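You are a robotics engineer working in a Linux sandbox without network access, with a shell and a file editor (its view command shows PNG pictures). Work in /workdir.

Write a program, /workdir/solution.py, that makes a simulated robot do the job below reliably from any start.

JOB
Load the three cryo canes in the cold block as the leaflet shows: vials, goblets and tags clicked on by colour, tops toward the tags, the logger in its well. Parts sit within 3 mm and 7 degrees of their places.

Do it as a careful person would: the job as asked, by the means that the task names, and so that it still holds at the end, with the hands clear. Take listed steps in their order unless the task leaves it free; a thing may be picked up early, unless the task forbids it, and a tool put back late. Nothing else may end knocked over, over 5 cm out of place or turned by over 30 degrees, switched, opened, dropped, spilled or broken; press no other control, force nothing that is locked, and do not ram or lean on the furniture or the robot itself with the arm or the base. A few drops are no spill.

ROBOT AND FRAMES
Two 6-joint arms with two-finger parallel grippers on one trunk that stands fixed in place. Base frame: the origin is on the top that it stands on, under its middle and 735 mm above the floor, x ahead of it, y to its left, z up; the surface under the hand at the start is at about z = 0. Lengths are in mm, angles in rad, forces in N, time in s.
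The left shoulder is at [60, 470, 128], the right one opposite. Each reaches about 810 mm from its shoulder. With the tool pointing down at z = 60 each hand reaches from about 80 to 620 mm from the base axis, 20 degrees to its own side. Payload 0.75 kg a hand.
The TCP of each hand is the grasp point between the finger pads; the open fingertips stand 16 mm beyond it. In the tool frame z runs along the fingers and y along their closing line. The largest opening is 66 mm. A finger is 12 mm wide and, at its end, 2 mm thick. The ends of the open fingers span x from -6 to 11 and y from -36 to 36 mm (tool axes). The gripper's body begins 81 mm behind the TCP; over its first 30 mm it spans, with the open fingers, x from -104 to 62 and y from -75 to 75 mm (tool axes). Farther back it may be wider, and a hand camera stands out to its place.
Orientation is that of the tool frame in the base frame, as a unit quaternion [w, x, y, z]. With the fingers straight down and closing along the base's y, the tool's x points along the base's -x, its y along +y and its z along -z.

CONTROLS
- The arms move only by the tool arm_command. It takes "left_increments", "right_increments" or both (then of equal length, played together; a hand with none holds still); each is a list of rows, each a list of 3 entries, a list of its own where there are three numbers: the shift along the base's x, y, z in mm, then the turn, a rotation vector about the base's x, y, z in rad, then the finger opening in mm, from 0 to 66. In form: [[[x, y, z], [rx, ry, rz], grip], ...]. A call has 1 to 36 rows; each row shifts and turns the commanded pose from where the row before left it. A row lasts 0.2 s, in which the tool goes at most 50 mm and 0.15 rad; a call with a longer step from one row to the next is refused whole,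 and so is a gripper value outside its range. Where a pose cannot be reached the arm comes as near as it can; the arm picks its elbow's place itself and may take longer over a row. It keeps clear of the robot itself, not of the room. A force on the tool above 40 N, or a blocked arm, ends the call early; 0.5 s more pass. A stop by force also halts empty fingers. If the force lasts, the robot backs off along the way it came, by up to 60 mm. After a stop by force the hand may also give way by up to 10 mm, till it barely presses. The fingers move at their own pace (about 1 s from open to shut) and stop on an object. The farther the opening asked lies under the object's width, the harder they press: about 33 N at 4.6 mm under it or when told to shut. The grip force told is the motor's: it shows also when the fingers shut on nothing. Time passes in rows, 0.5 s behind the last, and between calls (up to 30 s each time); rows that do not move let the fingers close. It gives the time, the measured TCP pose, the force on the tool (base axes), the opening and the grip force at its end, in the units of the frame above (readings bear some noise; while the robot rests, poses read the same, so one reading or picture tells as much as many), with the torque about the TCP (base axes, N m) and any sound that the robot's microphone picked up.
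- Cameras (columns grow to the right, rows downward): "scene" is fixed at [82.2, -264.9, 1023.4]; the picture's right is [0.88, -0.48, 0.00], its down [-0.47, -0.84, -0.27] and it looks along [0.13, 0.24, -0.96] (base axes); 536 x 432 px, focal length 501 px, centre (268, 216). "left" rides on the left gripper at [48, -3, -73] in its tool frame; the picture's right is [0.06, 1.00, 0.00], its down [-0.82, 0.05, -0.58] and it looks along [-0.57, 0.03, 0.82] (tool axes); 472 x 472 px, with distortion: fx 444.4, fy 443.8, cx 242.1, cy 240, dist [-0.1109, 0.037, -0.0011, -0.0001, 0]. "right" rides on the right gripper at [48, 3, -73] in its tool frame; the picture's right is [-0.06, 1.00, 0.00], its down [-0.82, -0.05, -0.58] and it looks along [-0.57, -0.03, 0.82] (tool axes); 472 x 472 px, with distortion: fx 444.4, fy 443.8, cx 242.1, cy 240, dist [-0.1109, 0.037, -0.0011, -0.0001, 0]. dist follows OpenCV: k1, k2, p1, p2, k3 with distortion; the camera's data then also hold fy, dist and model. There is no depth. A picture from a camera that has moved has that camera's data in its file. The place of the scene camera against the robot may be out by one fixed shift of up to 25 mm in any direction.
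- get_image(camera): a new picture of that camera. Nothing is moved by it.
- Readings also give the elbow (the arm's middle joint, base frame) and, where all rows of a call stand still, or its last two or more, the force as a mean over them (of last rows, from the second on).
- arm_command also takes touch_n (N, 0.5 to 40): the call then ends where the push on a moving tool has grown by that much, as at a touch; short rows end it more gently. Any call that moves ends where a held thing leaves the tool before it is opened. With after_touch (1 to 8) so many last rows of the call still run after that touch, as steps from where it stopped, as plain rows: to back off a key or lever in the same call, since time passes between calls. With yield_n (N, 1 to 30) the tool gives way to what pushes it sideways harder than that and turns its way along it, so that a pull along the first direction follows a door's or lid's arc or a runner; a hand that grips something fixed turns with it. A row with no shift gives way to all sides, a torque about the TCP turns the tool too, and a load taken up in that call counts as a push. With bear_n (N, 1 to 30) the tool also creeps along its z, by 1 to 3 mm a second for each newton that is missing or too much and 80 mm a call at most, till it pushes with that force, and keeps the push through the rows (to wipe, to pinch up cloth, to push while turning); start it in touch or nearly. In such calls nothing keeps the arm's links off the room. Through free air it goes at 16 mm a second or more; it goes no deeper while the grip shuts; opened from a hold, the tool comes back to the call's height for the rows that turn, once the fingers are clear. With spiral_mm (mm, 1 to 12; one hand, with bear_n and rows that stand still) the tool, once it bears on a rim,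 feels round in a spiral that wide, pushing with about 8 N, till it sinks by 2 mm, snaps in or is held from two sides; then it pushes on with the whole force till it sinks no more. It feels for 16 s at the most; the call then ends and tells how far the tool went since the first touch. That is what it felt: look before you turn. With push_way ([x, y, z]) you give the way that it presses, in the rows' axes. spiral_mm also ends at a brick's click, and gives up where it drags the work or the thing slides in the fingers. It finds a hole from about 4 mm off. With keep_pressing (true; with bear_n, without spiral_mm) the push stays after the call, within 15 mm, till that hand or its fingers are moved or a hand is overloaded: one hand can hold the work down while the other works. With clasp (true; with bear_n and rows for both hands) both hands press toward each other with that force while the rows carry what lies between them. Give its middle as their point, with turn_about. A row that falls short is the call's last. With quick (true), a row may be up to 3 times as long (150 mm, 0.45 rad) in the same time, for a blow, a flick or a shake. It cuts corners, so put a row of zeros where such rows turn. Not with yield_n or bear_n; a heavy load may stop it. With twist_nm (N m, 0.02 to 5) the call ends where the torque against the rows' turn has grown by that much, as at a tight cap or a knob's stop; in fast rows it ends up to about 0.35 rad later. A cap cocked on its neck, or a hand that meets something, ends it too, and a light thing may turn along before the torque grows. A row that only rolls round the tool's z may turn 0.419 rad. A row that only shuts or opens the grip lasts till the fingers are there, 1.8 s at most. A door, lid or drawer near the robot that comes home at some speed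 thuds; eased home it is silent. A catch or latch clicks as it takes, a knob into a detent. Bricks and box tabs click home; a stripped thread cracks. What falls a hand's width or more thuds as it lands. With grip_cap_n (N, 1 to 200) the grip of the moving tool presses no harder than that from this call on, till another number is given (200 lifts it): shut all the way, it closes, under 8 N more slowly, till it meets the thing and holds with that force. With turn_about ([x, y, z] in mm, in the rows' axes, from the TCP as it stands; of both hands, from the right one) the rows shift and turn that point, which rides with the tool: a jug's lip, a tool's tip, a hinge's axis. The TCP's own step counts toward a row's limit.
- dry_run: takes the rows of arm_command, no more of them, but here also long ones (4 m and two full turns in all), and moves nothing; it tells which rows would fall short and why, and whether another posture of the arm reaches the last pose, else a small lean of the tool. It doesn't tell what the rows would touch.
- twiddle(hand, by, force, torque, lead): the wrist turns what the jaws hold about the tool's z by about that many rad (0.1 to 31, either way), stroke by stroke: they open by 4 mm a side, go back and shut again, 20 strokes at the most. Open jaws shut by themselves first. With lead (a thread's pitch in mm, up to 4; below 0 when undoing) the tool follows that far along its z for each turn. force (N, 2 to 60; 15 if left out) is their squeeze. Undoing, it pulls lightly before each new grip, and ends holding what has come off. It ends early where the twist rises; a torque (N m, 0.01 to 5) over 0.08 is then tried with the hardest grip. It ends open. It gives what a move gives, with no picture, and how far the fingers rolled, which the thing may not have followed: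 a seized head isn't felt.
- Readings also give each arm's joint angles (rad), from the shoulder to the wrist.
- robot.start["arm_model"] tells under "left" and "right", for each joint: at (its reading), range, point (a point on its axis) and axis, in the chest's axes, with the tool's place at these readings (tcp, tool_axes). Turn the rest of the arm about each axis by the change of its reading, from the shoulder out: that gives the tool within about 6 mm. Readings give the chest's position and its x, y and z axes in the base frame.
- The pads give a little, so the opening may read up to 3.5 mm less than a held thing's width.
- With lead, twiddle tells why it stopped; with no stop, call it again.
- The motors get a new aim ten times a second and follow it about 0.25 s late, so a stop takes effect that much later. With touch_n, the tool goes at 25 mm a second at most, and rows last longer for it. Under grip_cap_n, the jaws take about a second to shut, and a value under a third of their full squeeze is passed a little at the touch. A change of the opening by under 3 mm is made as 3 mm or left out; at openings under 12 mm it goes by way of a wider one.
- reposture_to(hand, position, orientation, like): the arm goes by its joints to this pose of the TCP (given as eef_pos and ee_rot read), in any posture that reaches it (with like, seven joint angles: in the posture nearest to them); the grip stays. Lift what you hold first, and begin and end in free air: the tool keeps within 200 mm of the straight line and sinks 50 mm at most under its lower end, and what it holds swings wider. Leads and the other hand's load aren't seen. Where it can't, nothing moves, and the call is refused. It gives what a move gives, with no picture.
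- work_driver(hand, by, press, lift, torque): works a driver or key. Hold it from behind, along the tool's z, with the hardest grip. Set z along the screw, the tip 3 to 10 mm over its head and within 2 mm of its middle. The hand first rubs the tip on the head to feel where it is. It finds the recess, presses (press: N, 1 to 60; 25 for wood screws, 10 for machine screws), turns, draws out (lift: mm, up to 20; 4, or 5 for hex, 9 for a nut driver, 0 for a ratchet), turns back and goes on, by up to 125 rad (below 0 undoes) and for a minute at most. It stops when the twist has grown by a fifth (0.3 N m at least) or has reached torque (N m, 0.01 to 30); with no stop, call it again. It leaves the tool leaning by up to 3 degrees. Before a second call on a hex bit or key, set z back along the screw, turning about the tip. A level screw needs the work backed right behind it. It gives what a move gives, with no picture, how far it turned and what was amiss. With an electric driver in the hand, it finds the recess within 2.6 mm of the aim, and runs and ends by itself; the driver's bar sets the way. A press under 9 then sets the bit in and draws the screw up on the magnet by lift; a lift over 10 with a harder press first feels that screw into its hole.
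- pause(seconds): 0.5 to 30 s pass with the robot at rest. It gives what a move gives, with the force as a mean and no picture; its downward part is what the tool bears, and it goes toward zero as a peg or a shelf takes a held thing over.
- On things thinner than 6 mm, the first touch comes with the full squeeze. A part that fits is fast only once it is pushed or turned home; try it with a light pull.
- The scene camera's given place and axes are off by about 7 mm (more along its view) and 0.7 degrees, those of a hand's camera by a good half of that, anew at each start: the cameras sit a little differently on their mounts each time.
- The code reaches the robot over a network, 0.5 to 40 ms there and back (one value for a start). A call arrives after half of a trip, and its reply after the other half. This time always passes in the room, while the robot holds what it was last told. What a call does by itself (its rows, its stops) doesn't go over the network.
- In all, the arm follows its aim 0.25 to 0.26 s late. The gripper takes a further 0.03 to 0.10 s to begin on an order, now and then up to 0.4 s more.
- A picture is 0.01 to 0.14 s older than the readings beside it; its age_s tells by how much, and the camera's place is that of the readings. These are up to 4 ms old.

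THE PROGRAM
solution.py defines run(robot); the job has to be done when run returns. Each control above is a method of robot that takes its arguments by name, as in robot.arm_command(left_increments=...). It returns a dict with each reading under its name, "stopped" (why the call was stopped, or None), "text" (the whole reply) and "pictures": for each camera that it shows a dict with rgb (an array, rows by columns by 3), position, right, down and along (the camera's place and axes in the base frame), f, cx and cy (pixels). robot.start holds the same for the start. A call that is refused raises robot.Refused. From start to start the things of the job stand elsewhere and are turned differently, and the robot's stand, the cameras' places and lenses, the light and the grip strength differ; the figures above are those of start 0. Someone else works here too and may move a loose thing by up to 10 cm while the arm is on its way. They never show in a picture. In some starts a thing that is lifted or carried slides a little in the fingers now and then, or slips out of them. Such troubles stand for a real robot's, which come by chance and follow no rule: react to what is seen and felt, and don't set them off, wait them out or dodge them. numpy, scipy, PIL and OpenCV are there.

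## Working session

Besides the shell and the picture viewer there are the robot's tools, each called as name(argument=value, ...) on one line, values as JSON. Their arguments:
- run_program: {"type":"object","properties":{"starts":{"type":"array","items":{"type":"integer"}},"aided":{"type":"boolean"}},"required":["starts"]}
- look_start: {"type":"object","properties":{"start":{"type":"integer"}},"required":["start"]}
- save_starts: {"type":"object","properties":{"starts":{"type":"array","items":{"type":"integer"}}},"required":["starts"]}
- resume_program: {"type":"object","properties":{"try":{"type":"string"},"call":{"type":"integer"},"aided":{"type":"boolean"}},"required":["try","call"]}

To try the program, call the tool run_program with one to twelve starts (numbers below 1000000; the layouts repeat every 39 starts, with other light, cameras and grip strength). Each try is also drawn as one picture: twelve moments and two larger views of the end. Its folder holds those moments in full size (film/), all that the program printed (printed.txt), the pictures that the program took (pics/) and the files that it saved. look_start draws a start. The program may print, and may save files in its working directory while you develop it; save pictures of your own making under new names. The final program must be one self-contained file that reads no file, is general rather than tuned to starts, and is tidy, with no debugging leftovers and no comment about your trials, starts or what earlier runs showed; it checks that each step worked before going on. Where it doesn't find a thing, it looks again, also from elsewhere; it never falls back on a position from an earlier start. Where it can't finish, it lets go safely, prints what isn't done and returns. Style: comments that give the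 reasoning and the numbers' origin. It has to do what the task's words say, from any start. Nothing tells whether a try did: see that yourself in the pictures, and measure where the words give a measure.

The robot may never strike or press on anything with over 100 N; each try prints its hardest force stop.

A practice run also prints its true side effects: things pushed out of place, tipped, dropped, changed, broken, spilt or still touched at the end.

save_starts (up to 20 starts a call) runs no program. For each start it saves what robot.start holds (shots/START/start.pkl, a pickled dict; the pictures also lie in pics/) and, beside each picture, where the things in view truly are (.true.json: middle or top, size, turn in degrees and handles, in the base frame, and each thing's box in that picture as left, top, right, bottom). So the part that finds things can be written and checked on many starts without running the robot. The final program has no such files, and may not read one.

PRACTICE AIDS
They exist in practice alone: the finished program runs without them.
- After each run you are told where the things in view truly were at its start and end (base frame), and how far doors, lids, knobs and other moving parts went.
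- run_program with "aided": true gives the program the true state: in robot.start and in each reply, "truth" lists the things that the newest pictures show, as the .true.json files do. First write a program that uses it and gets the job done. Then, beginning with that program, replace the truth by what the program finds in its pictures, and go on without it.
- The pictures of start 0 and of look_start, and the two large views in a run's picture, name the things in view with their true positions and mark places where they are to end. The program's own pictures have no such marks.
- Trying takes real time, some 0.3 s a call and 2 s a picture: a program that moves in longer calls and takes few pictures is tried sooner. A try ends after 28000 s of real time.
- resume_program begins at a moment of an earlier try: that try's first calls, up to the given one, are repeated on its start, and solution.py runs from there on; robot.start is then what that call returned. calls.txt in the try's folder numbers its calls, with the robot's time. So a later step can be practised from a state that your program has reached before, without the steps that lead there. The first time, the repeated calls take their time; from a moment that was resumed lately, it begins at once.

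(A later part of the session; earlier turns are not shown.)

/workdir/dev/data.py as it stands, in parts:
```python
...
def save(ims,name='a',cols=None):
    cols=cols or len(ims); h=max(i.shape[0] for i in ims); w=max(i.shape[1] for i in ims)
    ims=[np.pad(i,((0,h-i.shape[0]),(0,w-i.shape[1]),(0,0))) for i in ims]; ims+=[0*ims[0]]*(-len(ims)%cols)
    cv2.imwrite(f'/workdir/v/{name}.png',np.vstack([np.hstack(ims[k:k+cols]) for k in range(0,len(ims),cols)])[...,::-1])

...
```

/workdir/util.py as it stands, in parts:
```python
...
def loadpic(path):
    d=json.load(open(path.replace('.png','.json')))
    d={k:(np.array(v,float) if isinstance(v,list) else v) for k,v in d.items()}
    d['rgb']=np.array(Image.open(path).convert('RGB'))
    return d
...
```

run_program(starts=[200,202,203,206,207,208,211,212,216,218])

```text
start 200: the program ran to its end; ended at 785 s after 652 calls; force stops 0; side effects: none; picture: runs/026_start200/film.png
truly, at the start (base frame, mm): red cane middle [325.0, -225.0, 22.0], turned 180.0 degrees; blue cane middle [325.0, -265.0, 22.0], turned 180.0 degrees; green cane middle [325.0, -185.0, 22.0], turned 180.0 degrees; temperature logger middle [434.0, -30.0, 31.0], turned 57.0 degrees; red vial middle [177.0, 236.0, 14.0], turned 145.0 degrees; red vial middle [314.0, 235.0, 14.0], turned -90.0 degrees; red vial middle [356.0, 315.0, 14.0], turned -90.0 degrees; red vial middle [449.0, 318.0, 14.0], turned 36.0 degrees; blue vial middle [272.0, 235.0, 14.0], turned -90.0 degrees; blue vial middle [356.0, 235.0, 14.0], turned 90.0 degrees; blue vial middle [449.0, 190.0, 14.0], turned 71.0 degrees; straw goblet middle [257.0, -315.0, 14.0], turned 180.0 degrees; straw goblet middle [446.0, -355.0, 14.0],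 turned -161.0 degrees; red tag middle [368.0, 94.0, 15.0], turned -168.0 degrees; blue tag middle [365.0, 165.0, 15.0], turned -90.0 degrees; green tag middle [386.0, 56.0, 15.0], turned -145.0 degrees
truly, at the end (base frame, mm): red cane middle [205.0, 20.0, 36.0], turned -90.0 degrees; blue cane middle [240.0, 19.0, 36.0], turned -90.0 degrees; green cane middle [277.0, 19.0, 36.0], turned -90.0 degrees; temperature logger middle [308.0, -105.0, 53.0], turned 77.0 degrees; red vial middle [205.0, 118.0, 38.0], turned -90.0 degrees; red vial middle [205.0, 12.0, 38.0], turned -90.0 degrees; red vial middle [205.0, 65.0, 38.0], turned -90.0 degrees; red vial middle [205.0, -41.0, 38.0], turned -90.0 degrees; red vial middle [205.0, -94.0, 38.0], turned -90.0 degrees; blue vial middle [240.0, -95.0, 38.0], turned -90.0 degrees; blue vial middle [240.0, 117.0, 38.0], turned -90.0 degrees; blue vial middle [240.0, -42.0, 38.0], turned -90.0 degrees; blue vial middle [240.0, 64.0, 38.0], turned -90.0 degrees; blue vial middle [240.0, 11.0, 38.0], turned -90.0 degrees; straw goblet middle [278.0, -49.0, 38.0], turned -90.0 degrees; straw goblet middle [277.0, 79.0, 38.0], turned -90.0 degrees

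start 202: the program ran to its end; ended at 1023 s after 1765 calls; force stops 0; side effects: none; picture: runs/026_start202/film.png
truly, at the start (base frame, mm): red cane middle [325.0, -325.0, 22.0], turned 180.0 degrees; blue cane middle [325.0, -365.0, 22.0], turned 180.0 degrees; green cane middle [325.0, -285.0, 22.0], turned 180.0 degrees; temperature logger middle [412.0, -165.0, 31.0], turned -152.0 degrees; red vial middle [208.0, 137.0, 14.0], turned -16.0 degrees; red vial middle [288.0, 292.0, 14.0], turned 154.0 degrees; red vial middle [314.0, 135.0, 14.0], turned -90.0 degrees; red vial middle [351.0, 275.0, 14.0], turned -15.0 degrees; red vial middle [459.0, 265.0, 14.0], turned -133.0 degrees; blue vial middle [158.0, 330.0, 6.0], turned 60.0 degrees; blue vial middle [272.0, 135.0, 14.0], turned -90.0 degrees; blue vial middle [314.0, 215.0, 14.0], turned -90.0 degrees; blue vial middle [356.0, 135.0, 14.0], turned 90.0 degrees; blue vial middle [472.0, 166.0, 14.0], turned 34.0 degrees; straw goblet middle [249.0, -457.0, 14.0], turned 90.0 degrees; straw goblet middle [397.0, -415.0, 14.0], turned 180.0 degrees
truly, at the end (base frame, mm): red cane middle [204.0, -79.0, 36.0], turned -90.0 degrees; blue cane middle [241.0, -79.0, 36.0], turned -90.0 degrees; green cane middle [277.0, -79.0, 36.0], turned -90.0 degrees; temperature logger middle [308.0, -204.0, 53.0], turned -152.0 degrees; red vial middle [204.0, -140.0, 38.0], turned -90.0 degrees; red vial middle [204.0, -193.0, 38.0], turned -90.0 degrees; red vial middle [205.0, 19.0, 38.0], turned -90.0 degrees; red vial middle [204.0, -34.0, 38.0], turned -90.0 degrees; red vial middle [204.0, -87.0, 38.0], turned -90.0 degrees; blue vial middle [240.0, -193.0, 38.0],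 turned -90.0 degrees; blue vial middle [241.0, 19.0, 38.0], turned -90.0 degrees; blue vial middle [241.0, -87.0, 38.0], turned -90.0 degrees; blue vial middle [241.0, -34.0, 38.0], turned -90.0 degrees; blue vial middle [240.0, -140.0, 38.0], turned -90.0 degrees; straw goblet middle [277.0, -147.0, 38.0], turned -90.0 degrees; straw goblet middle [277.0, -19.0, 38.0], turned -90.0 degrees
Not done: the green goblet no. 1 is not in its place.

start 203: the program ran to its end; ended at 1035 s after 866 calls; force stops 0; side effects: none; picture: runs/026_start203/film.png
truly, at the start (base frame, mm): red cane middle [325.0, -325.0, 22.0], turned 180.0 degrees; blue cane middle [325.0, -365.0, 22.0], turned 180.0 degrees; green cane middle [325.0, -285.0, 22.0], turned 180.0 degrees; temperature logger middle [412.0, -162.0, 31.0], turned 119.0 degrees; red vial middle [172.0, 173.0, 14.0], turned 147.0 degrees; red vial middle [272.0, 215.0, 14.0], turned 90.0 degrees; red vial middle [314.0, 135.0, 14.0], turned -90.0 degrees; red vial middle [355.0, 257.0, 14.0], turned 138.0 degrees; red vial middle [438.0, 287.0, 14.0], turned 157.0 degrees; blue vial middle [156.0, 241.0, 6.0], turned -86.0 degrees; blue vial middle [272.0, 135.0, 14.0], turned -90.0 degrees; blue vial middle [291.0, 333.0, 6.0], turned 39.0 degrees; blue vial middle [356.0, 135.0, 14.0], turned 90.0 degrees; blue vial middle [449.0, 172.0, 14.0], turned -22.0 degrees; straw goblet middle [241.0, -431.0, 14.0], turned 41.0 degrees; straw goblet middle [397.0, -415.0, 14.0], turned 180.0 degrees
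truly, at the end (base frame, mm): red cane middle [205.0, -79.0, 36.0], turned -90.0 degrees; blue cane middle [241.0, -79.0, 36.0], turned -90.0 degrees; green cane middle [277.0, -80.0, 36.0], turned -90.0 degrees; temperature logger middle [308.0, -205.0, 53.0], turned 120.0 degrees; red vial middle [205.0, 19.0, 38.0], turned -90.0 degrees; red vial middle [205.0, -87.0, 38.0], turned -90.0 degrees; red vial middle [205.0, -34.0, 38.0], turned -90.0 degrees; red vial middle [205.0, -140.0, 38.0], turned -90.0 degrees; red vial middle [205.0, -193.0, 38.0], turned -90.0 degrees; blue vial middle [241.0, -193.0, 38.0], turned -90.0 degrees; blue vial middle [241.0, 19.0, 38.0], turned -90.0 degrees; blue vial middle [241.0, -140.0, 38.0], turned -90.0 degrees; blue vial middle [241.0, -34.0, 38.0], turned -90.0 degrees; blue vial middle [241.0, -87.0, 38.0], turned -90.0 degrees; straw goblet middle [277.0, -20.0, 38.0], turned -90.0 degrees; straw goblet middle [277.0, -148.0, 38.0], turned -91.0 degrees

start 206: the program ran to its end; ended at 1135 s after 1443 calls; force stops 1, the hardest at 40 N; side effects: none; picture: runs/026_start206/film.png
truly, at the start (base frame, mm): red cane middle [325.0, -225.0, 22.0], turned 180.0 degrees; blue cane middle [325.0, -265.0, 22.0], turned 180.0 degrees; green cane middle [325.0, -185.0, 22.0], turned 180.0 degrees; temperature logger middle [354.0, -77.0, 31.0], turned 11.0 degrees; red vial middle [230.0, 235.0, 14.0], turned -90.0 degrees; red vial middle [290.0, 372.0, 14.0], turned -158.0 degrees; red vial middle [314.0, 235.0, 14.0], turned -90.0 degrees; red vial middle [356.0, 315.0, 14.0], turned -90.0 degrees; red vial middle [511.0, 336.0, 6.0], turned 130.0 degrees; blue vial middle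 [213.0, 344.0, 14.0], turned 31.0 degrees; blue vial middle [272.0, 235.0, 14.0], turned -90.0 degrees; blue vial middle [314.0, 315.0, 14.0], turned -90.0 degrees; blue vial middle [356.0, 235.0, 14.0], turned 90.0 degrees; blue vial middle [420.0, 201.0, 14.0], turned 23.0 degrees; straw goblet middle [397.0, -315.0, 14.0], turned 180.0 degrees; red tag middle [353.0, 81.0, 15.0], turned -64.0 degrees
truly, at the end (base frame, mm): red cane middle [205.0, 21.0, 36.0], turned -90.0 degrees; blue cane middle [240.0, 21.0, 36.0], turned -90.0 degrees; green cane middle [276.0, 21.0, 36.0], turned -90.0 degrees; temperature logger middle [308.0, -105.0, 53.0], turned 10.0 degrees; red vial middle [204.0, 119.0, 38.0], turned -90.0 degrees; red vial middle [205.0, -40.0, 38.0], turned -90.0 degrees; red vial middle [204.0, 66.0, 38.0], turned -90.0 degrees; red vial middle [205.0, 13.0, 38.0], turned -90.0 degrees; red vial middle [205.0, -93.0, 38.0], turned -90.0 degrees; blue vial middle [240.0, -93.0, 38.0], turned -90.0 degrees; blue vial middle [240.0, 119.0, 38.0], turned -90.0 degrees; blue vial middle [240.0, 13.0, 38.0], turned -90.0 degrees; blue vial middle [240.0, 66.0, 38.0], turned -90.0 degrees; blue vial middle [240.0, -40.0, 38.0], turned -90.0 degrees; straw goblet middle [276.0, -47.0, 38.0], turned -90.0 degrees; straw goblet middle [276.0, 81.0, 38.0], turned -90.0 degrees
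green cane: the right arm stopped in row 4 (right hand): the held thing left the tool; the commanded pose is now the measured one
red vial no. 4: it is not in its place
red vial no. 4: the left arm stopped in row 1 (left hand): the force on the tool passed its limit at 40 N (the readings are from after the stop); the commanded pose is now the measured one
blue vial no. 5: the left arm fell short

start 207: the program ran to its end; ended at 1389 s after 924 calls; force stops 0; side effects: none; picture: runs/026_start207/film.png
truly, at the start (base frame, mm): red cane middle [325.0, -425.0, 22.0], turned 180.0 degrees; blue cane middle [325.0, -465.0, 22.0], turned 180.0 degrees; green cane middle [325.0, -385.0, 22.0], turned 180.0 degrees; temperature logger middle [475.0, -312.0, 31.0], turned -101.0 degrees; red vial middle [194.0, 53.0, 14.0], turned -89.0 degrees; red vial middle [272.0, 115.0, 14.0], turned 90.0 degrees; red vial middle [314.0, 35.0, 14.0], turned -90.0 degrees; red vial middle [356.0, 115.0, 14.0], turned -90.0 degrees; red vial middle [404.0, 210.0, 12.0], turned 86.0 degrees; blue vial middle [231.0, 173.0, 14.0], turned 20.0 degrees; blue vial middle [272.0, 17.0, 14.0], turned -83.0 degrees; blue vial middle [319.0, 198.0, 14.0], turned -50.0 degrees; blue vial middle [356.0, 35.0, 14.0], turned 90.0 degrees; blue vial middle [447.0, 29.0, 14.0], turned 90.0 degrees; straw goblet middle [245.0, -616.0, 6.0], turned 37.0 degrees; straw goblet middle [424.0, -543.0, 14.0], turned -156.0 degrees
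truly, at the end (base frame, mm): red cane middle [206.0, -181.0, 36.0], turned -90.0 degrees; blue cane middle [241.0, -181.0, 36.0], turned -90.0 degrees; green cane middle [277.0, -181.0, 36.0], turned -90.0 degrees; temperature logger middle [307.0, -305.0, 53.0], turned -161.0 degrees; red vial middle [206.0, -83.0, 38.0], turned -90.0 degrees; red vial middle [206.0, -189.0, 38.0], turned -90.0 degrees; red vial middle [206.0, -136.0, 38.0], turned -90.0 degrees; red vial middle [206.0, -242.0, 38.0], turned -90.0 degrees; red vial middle [206.0, -295.0, 38.0], turned -90.0 degrees; blue vial middle [241.0, -242.0, 38.0], turned -90.0 degrees; blue vial middle [241.0, -189.0, 38.0], turned -90.0 degrees; blue vial middle [241.0, -295.0, 38.0], turned -90.0 degrees; blue vial middle [241.0, -83.0, 38.0], turned -90.0 degrees; blue vial middle [241.0, -136.0, 38.0], turned -90.0 degrees; straw goblet middle [277.0, -249.0, 38.0], turned -90.0 degrees; straw goblet middle [277.0, -121.0, 38.0], turned -90.0 degrees
red vial no. 5: it is no longer where it was

start 208: the program ran to its end; ended at 1024 s after 743 calls; force stops 0; side effects: none; picture: runs/026_start208/film.png
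truly, at the start (base frame, mm): red cane middle [325.0, -325.0, 22.0], turned 180.0 degrees; blue cane middle [325.0, -365.0, 22.0], turned 180.0 degrees; green cane middle [325.0, -285.0, 22.0], turned 180.0 degrees; temperature logger middle [412.0, -155.0, 31.0], turned 172.0 degrees; red vial middle [230.0, 135.0, 14.0], turned -90.0 degrees; red vial middle [243.0, 317.0, 11.0], turned -118.0 degrees; red vial middle [314.0, 135.0, 14.0], turned -90.0 degrees; red vial middle [340.0, 309.0, 12.0], turned 106.0 degrees; red vial middle [469.0, 260.0, 14.0], turned -21.0 degrees; blue vial middle [230.0, 215.0, 14.0], turned -90.0 degrees; blue vial middle [272.0, 135.0, 14.0], turned -90.0 degrees; blue vial middle [305.0, 305.0, 13.0], turned 89.0 degrees; blue vial middle [378.0, 178.0, 14.0], turned 154.0 degrees; blue vial middle [471.0, 172.0, 14.0], turned -148.0 degrees; straw goblet middle [217.0, -442.0, 14.0], turned -120.0 degrees; straw goblet middle [397.0, -415.0, 14.0], turned 180.0 degrees
truly, at the end (base frame, mm): red cane middle [205.0, -79.0, 36.0], turned -90.0 degrees; blue cane middle [240.0, -79.0, 36.0], turned -90.0 degrees; green cane middle [277.0, -80.0, 36.0], turned -90.0 degrees; temperature logger middle [307.0, -206.0, 53.0], turned 172.0 degrees; red vial middle [205.0, 19.0, 38.0], turned -90.0 degrees; red vial middle [204.0, -193.0, 38.0], turned -90.0 degrees; red vial middle [205.0, -34.0, 38.0], turned -90.0 degrees; red vial middle [205.0, -140.0, 38.0], turned -90.0 degrees; red vial middle [205.0, -87.0, 38.0], turned -90.0 degrees; blue vial middle [240.0, -34.0, 38.0], turned -90.0 degrees; blue vial middle [240.0, 19.0, 38.0], turned -90.0 degrees; blue vial middle [240.0, -87.0, 38.0], turned -90.0 degrees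; blue vial middle [240.0, -140.0, 38.0], turned -90.0 degrees; blue vial middle [240.0, -193.0, 38.0], turned -90.0 degrees; straw goblet middle [277.0, -148.0, 38.0], turned -90.0 degrees; straw goblet middle [277.0, -20.0, 38.0], turned -90.0 degrees

start 211: the program ran to its end; ended at 986 s after 900 calls; force stops 2, the hardest at 47 N; side effects: none; picture: runs/026_start211/film.png
truly, at the start (base frame, mm): red cane middle [325.0, -175.0, 22.0], turned 180.0 degrees; blue cane middle [325.0, -215.0, 22.0], turned 180.0 degrees; green cane middle [325.0, -135.0, 22.0], turned 180.0 degrees; temperature logger middle [428.0, 25.0, 31.0], turned -145.0 degrees; red vial middle [224.0, 314.0, 14.0], turned 179.0 degrees; red vial middle [292.0, 505.0, 6.0], turned -19.0 degrees; red vial middle [314.0, 285.0, 14.0], turned -90.0 degrees; red vial middle [409.0, 440.0, 14.0], turned -41.0 degrees; red vial middle [464.0, 344.0, 14.0], turned -32.0 degrees; blue vial middle [196.0, 407.0, 14.0], turned -167.0 degrees; blue vial middle [272.0, 285.0, 14.0], turned -90.0 degrees; blue vial middle [340.0, 463.0, 6.0], turned 178.0 degrees; blue vial middle [356.0, 285.0, 14.0], turned 90.0 degrees; blue vial middle [438.0, 274.0, 14.0], turned 33.0 degrees; straw goblet middle [255.0, -243.0, 14.0], turned 2.0 degrees; straw goblet middle [413.0, -308.0, 14.0], turned -78.0 degrees
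truly, at the end (base frame, mm): red cane middle [205.0, 71.0, 36.0], turned -90.0 degrees; blue cane middle [241.0, 71.0, 36.0], turned -90.0 degrees; green cane middle [277.0, 71.0, 36.0], turned -90.0 degrees; temperature logger middle [308.0, -55.0, 53.0], turned -145.0 degrees; red vial middle [205.0, -43.0, 38.0], turned -90.0 degrees; red vial middle [205.0, 63.0, 38.0], turned -90.0 degrees; red vial middle [205.0, 169.0, 38.0], turned -90.0 degrees; red vial middle [205.0, 116.0, 38.0], turned -90.0 degrees; red vial middle [205.0, 10.0, 38.0], turned -90.0 degrees; blue vial middle [241.0, 10.0, 38.0], turned -90.0 degrees; blue vial middle [241.0, 169.0, 38.0], turned -90.0 degrees; blue vial middle [241.0, -43.0, 38.0], turned -90.0 degrees; blue vial middle [241.0, 116.0, 38.0], turned -90.0 degrees; blue vial middle [241.0, 63.0, 38.0], turned -90.0 degrees; straw goblet middle [277.0, 131.0, 38.0], turned -90.0 degrees; straw goblet middle [277.0, 3.0, 38.0], turned -90.0 degrees
blue vial no. 5: the left arm stopped in row 1 (left hand): the force on the tool passed its limit at 47 N (the readings are from after the stop); the commanded pose is now the measured one
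green goblet no. 1: out of the right arm's reach
green goblet no. 2: out of the right arm's reach
green goblet no. 2: out of the right arm's reach
green goblet no. 2: out of the right arm's reach
green goblet no. 2: out of the right arm's reach

start 212: the program ran to its end; ended at 873 s after 606 calls; force stops 0; side effects: none; picture: runs/026_start212/film.png
truly, at the start (base frame, mm): red cane middle [325.0, -175.0, 22.0], turned 180.0 degrees; blue cane middle [325.0, -215.0, 22.0], turned 180.0 degrees; green cane middle [325.0, -135.0, 22.0], turned 180.0 degrees; temperature logger middle [438.0, -48.0, 31.0], turned 108.0 degrees; red vial middle [230.0, 285.0, 14.0], turned -90.0 degrees; red vial middle [272.0, 365.0, 14.0], turned 90.0 degrees; red vial middle [314.0, 285.0, 14.0], turned -90.0 degrees; red vial middle [331.0, 446.0, 14.0], turned -68.0 degrees; red vial middle [443.0, 368.0, 14.0], turned 90.0 degrees; blue vial middle [175.0, 326.0, 14.0], turned -128.0 degrees; blue vial middle [272.0, 285.0, 14.0], turned -90.0 degrees; blue vial middle [314.0, 365.0, 14.0], turned -90.0 degrees; blue vial middle [356.0, 285.0, 14.0], turned 90.0 degrees; blue vial middle [471.0, 301.0, 14.0], turned 179.0 degrees; straw goblet middle [299.0, -321.0, 6.0], turned 3.0 degrees; straw goblet middle [459.0, -305.0, 14.0], turned -30.0 degrees
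truly, at the end (base frame, mm): red cane middle [205.0, 69.0, 36.0], turned -90.0 degrees; blue cane middle [241.0, 71.0, 36.0], turned -90.0 degrees; green cane middle [277.0, 69.0, 36.0], turned -90.0 degrees; temperature logger middle [307.0, -56.0, 53.0], turned -33.0 degrees; red vial middle [205.0, 167.0, 38.0], turned -90.0 degrees; red vial middle [205.0, 61.0, 38.0], turned -90.0 degrees; red vial middle [205.0, 114.0, 38.0], turned -90.0 degrees; red vial middle [205.0, -45.0, 38.0], turned -90.0 degrees; red vial middle [205.0, 8.0, 38.0], turned -90.0 degrees; blue vial middle [241.0, 63.0, 38.0], turned -90.0 degrees; blue vial middle [241.0, 169.0, 38.0], turned -90.0 degrees; blue vial middle [241.0, 10.0, 38.0], turned -90.0 degrees; blue vial middle [241.0, 116.0, 38.0], turned -90.0 degrees; blue vial middle [241.0, -43.0, 38.0], turned -90.0 degrees; straw goblet middle [277.0, 1.0, 38.0], turned -90.0 degrees; straw goblet middle [278.0, 129.0, 38.0], turned -90.0 degrees
green goblet no. 1: out of the right arm's reach
green goblet no. 2: out of the right arm's reach

start 216: the program ran to its end; ended at 1152 s after 5683 calls; force stops 0; side effects: none; picture: runs/026_start216/film.png
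truly, at the start (base frame, mm): red cane middle [325.0, -175.0, 22.0], turned 180.0 degrees; blue cane middle [325.0, -215.0, 22.0], turned 180.0 degrees; green cane middle [325.0, -135.0, 22.0], turned 180.0 degrees; temperature logger middle [414.0, -65.0, 31.0], turned 177.0 degrees; red vial middle [224.0, 255.0, 14.0], turned -14.0 degrees; red vial middle [272.0, 455.0, 13.0], turned -82.0 degrees; red vial middle [314.0, 285.0, 14.0], turned -90.0 degrees; red vial middle [356.0, 365.0, 14.0], turned -90.0 degrees; red vial middle [467.0, 378.0, 14.0], turned 52.0 degrees; blue vial middle [272.0, 285.0, 14.0], turned -90.0 degrees; blue vial middle [358.0, 524.0, 6.0], turned 166.0 degrees; blue vial middle [356.0, 285.0, 14.0], turned 90.0 degrees; blue vial middle [417.0, 261.0, 14.0], turned -104.0 degrees; straw goblet middle [219.0, -370.0, 6.0], turned 170.0 degrees; straw goblet middle [409.0, -314.0, 14.0], turned 65.0 degrees; red tag middle [373.0, 139.0, 15.0], turned -78.0 degrees
truly, at the end (base frame, mm): red cane middle [205.0, 71.0, 36.0], turned -90.0 degrees; blue cane middle [240.0, 71.0, 36.0], turned -90.0 degrees; green cane middle [276.0, 69.0, 36.0], turned -90.0 degrees; temperature logger middle [308.0, -56.0, 53.0], turned -162.0 degrees; red vial middle [205.0, -43.0, 38.0], turned -90.0 degrees; red vial middle [205.0, 10.0, 38.0], turned -90.0 degrees; red vial middle [205.0, 169.0, 38.0], turned -90.0 degrees; red vial middle [205.0, 116.0, 38.0], turned -90.0 degrees; red vial middle [205.0, 63.0, 38.0], turned -90.0 degrees; blue vial middle [240.0, -43.0, 38.0], turned -90.0 degrees; blue vial middle [240.0, 169.0, 38.0], turned -90.0 degrees; blue vial middle [240.0, 63.0, 38.0], turned -90.0 degrees; blue vial middle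 [240.0, 116.0, 38.0], turned -90.0 degrees; blue vial middle [240.0, 10.0, 38.0], turned -90.0 degrees; straw goblet middle [276.0, 1.0, 38.0], turned -90.0 degrees; straw goblet middle [276.0, 129.0, 38.0], turned -90.0 degrees

start 218: the program ran to its end; ended at 920 s after 708 calls; force stops 0; side effects: none; picture: runs/026_start218/film.png
truly, at the start (base frame, mm): red cane middle [325.0, -275.0, 22.0], turned 180.0 degrees; blue cane middle [325.0, -315.0, 22.0], turned 180.0 degrees; green cane middle [325.0, -235.0, 22.0], turned 180.0 degrees; temperature logger middle [356.0, -177.0, 31.0], turned -142.0 degrees; red vial middle [218.0, 177.0, 14.0], turned -135.0 degrees; red vial middle [258.0, 326.0, 14.0], turned -60.0 degrees; red vial middle [314.0, 185.0, 14.0], turned -90.0 degrees; red vial middle [336.0, 327.0, 14.0], turned -47.0 degrees; red vial middle [487.0, 264.0, 13.0], turned -17.0 degrees; blue vial middle [230.0, 265.0, 14.0], turned -90.0 degrees; blue vial middle [272.0, 185.0, 14.0], turned -90.0 degrees; blue vial middle [314.0, 265.0, 14.0], turned -90.0 degrees; blue vial middle [373.0, 233.0, 14.0], turned 68.0 degrees; blue vial middle [467.0, 196.0, 14.0], turned -59.0 degrees; straw goblet middle [257.0, -365.0, 14.0], turned -180.0 degrees; straw goblet middle [471.0, -400.0, 14.0], turned -138.0 degrees
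truly, at the end (base frame, mm): red cane middle [205.0, -30.0, 36.0], turned -90.0 degrees; blue cane middle [241.0, -30.0, 36.0], turned -90.0 degrees; green cane middle [277.0, -30.0, 36.0], turned -90.0 degrees; temperature logger middle [307.0, -155.0, 53.0], turned -122.0 degrees; red vial middle [205.0, -144.0, 38.0], turned -90.0 degrees; red vial middle [205.0, 15.0, 38.0], turned -90.0 degrees; red vial middle [205.0, 68.0, 38.0], turned -90.0 degrees; red vial middle [205.0, -38.0, 38.0], turned -90.0 degrees; red vial middle [205.0, -91.0, 38.0], turned -90.0 degrees; blue vial middle [241.0, 15.0, 38.0], turned -90.0 degrees; blue vial middle [241.0, 68.0, 38.0], turned -90.0 degrees; blue vial middle [241.0, -38.0, 38.0], turned -90.0 degrees; blue vial middle [241.0, -91.0, 38.0], turned -90.0 degrees; blue vial middle [241.0, -144.0, 38.0], turned -90.0 degrees; straw goblet middle [277.0, 30.0, 38.0], turned -90.0 degrees; straw goblet middle [277.0, -98.0, 38.0], turned -90.0 degrees
```

```bash
cd /workdir; export OMP_NUM_THREADS=1 OPENBLAS_NUM_THREADS=1; ls runs/026_start202 ; sed -n '300,303p' runs/026_start202/calls.txt | cut -c1-250; for r in runs/026_*; do echo $r dry $(grep -c dry_run $r/calls.txt) snap $(grep -c -i snap $r/calls.txt) pics $(ls $r/pics/*.png | wc -l); done; cat > dev/ends.py <<'E'
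from data import *
# the last overhead hand picture of the studs' end in runs without a log
ims=[]
for r in sys.argv[1:]:
    files=sorted(glob.glob(f'/workdir/runs/{r}/pics/*.png'),key=lambda f:int(os.path.basename(f).split('_')[0]))
    im=cv2.resize(loadpic(files[-2])['rgb'][70:370,86:386],(240,240),interpolation=cv2.INTER_AREA).copy()
    cv2.putText(im,r[9:],(4,232),0,.6,(255,255,0),2); ims.append(im)
save(ims,cols=5)
E
cd dev; python ends.py $(cd ../runs; ls -d 026_*)
```

```text
calls.txt
film
film.png
pics
printed.txt
solution.py
300 426.9 s arm_command
301 427.6 s arm_command
302 428.8 s arm_command
303 429.9 s arm_command
runs/026_start200 dry 94 snap 0 pics 130
runs/026_start202 dry 1127 snap 0 pics 149
runs/026_start203 dry 255 snap 0 pics 138
runs/026_start206 dry 637 snap 0 pics 161
runs/026_start207 dry 190 snap 0 pics 161
runs/026_start208 dry 60 snap 0 pics 148
runs/026_start211 dry 295 snap 0 pics 136
runs/026_start212 dry 37 snap 0 pics 131
runs/026_start216 dry 4987 snap 0 pics 140
runs/026_start218 dry 41 snap 0 pics 147
```

View /workdir/v/a.png

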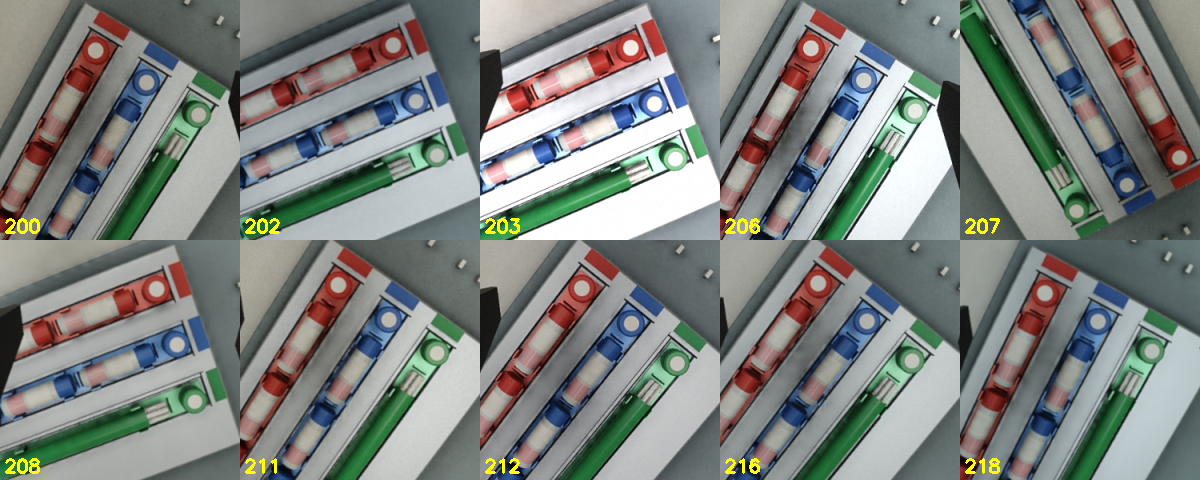

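```bash
cd /workdir; md5sum solution.py; wc -l solution.py src/*.py; cat build.sh; ls; ls runs 2>/dev/null | tail -5
```

```text
eab9770f05a8ece3810f4f150152f24c  solution.py
  2345 solution.py
    92 src/10_head.py
   357 src/20_arm.py
   264 src/30_model.py
   328 src/40_see.py
   297 src/50_find.py
    87 src/60_room.py
   246 src/70_bench.py
   674 src/80_job.py
  4690 total
#!/bin/sh
# usage: build.sh [extra dev files]  -> lib.py (library only) and solution.py
cd /workdir; cat src/*.py > lib.py; cat lib.py "$@" > solution.py
build.sh
dev
lib.py
mont.py
pics
runs
shots
solution.py
src
src_bak13
src_bak17
src_bak19
src_bak23
src_bak25
src_bak26
start0
util.py
v
026_start208
026_start211
026_start212
026_start216
026_start218
```

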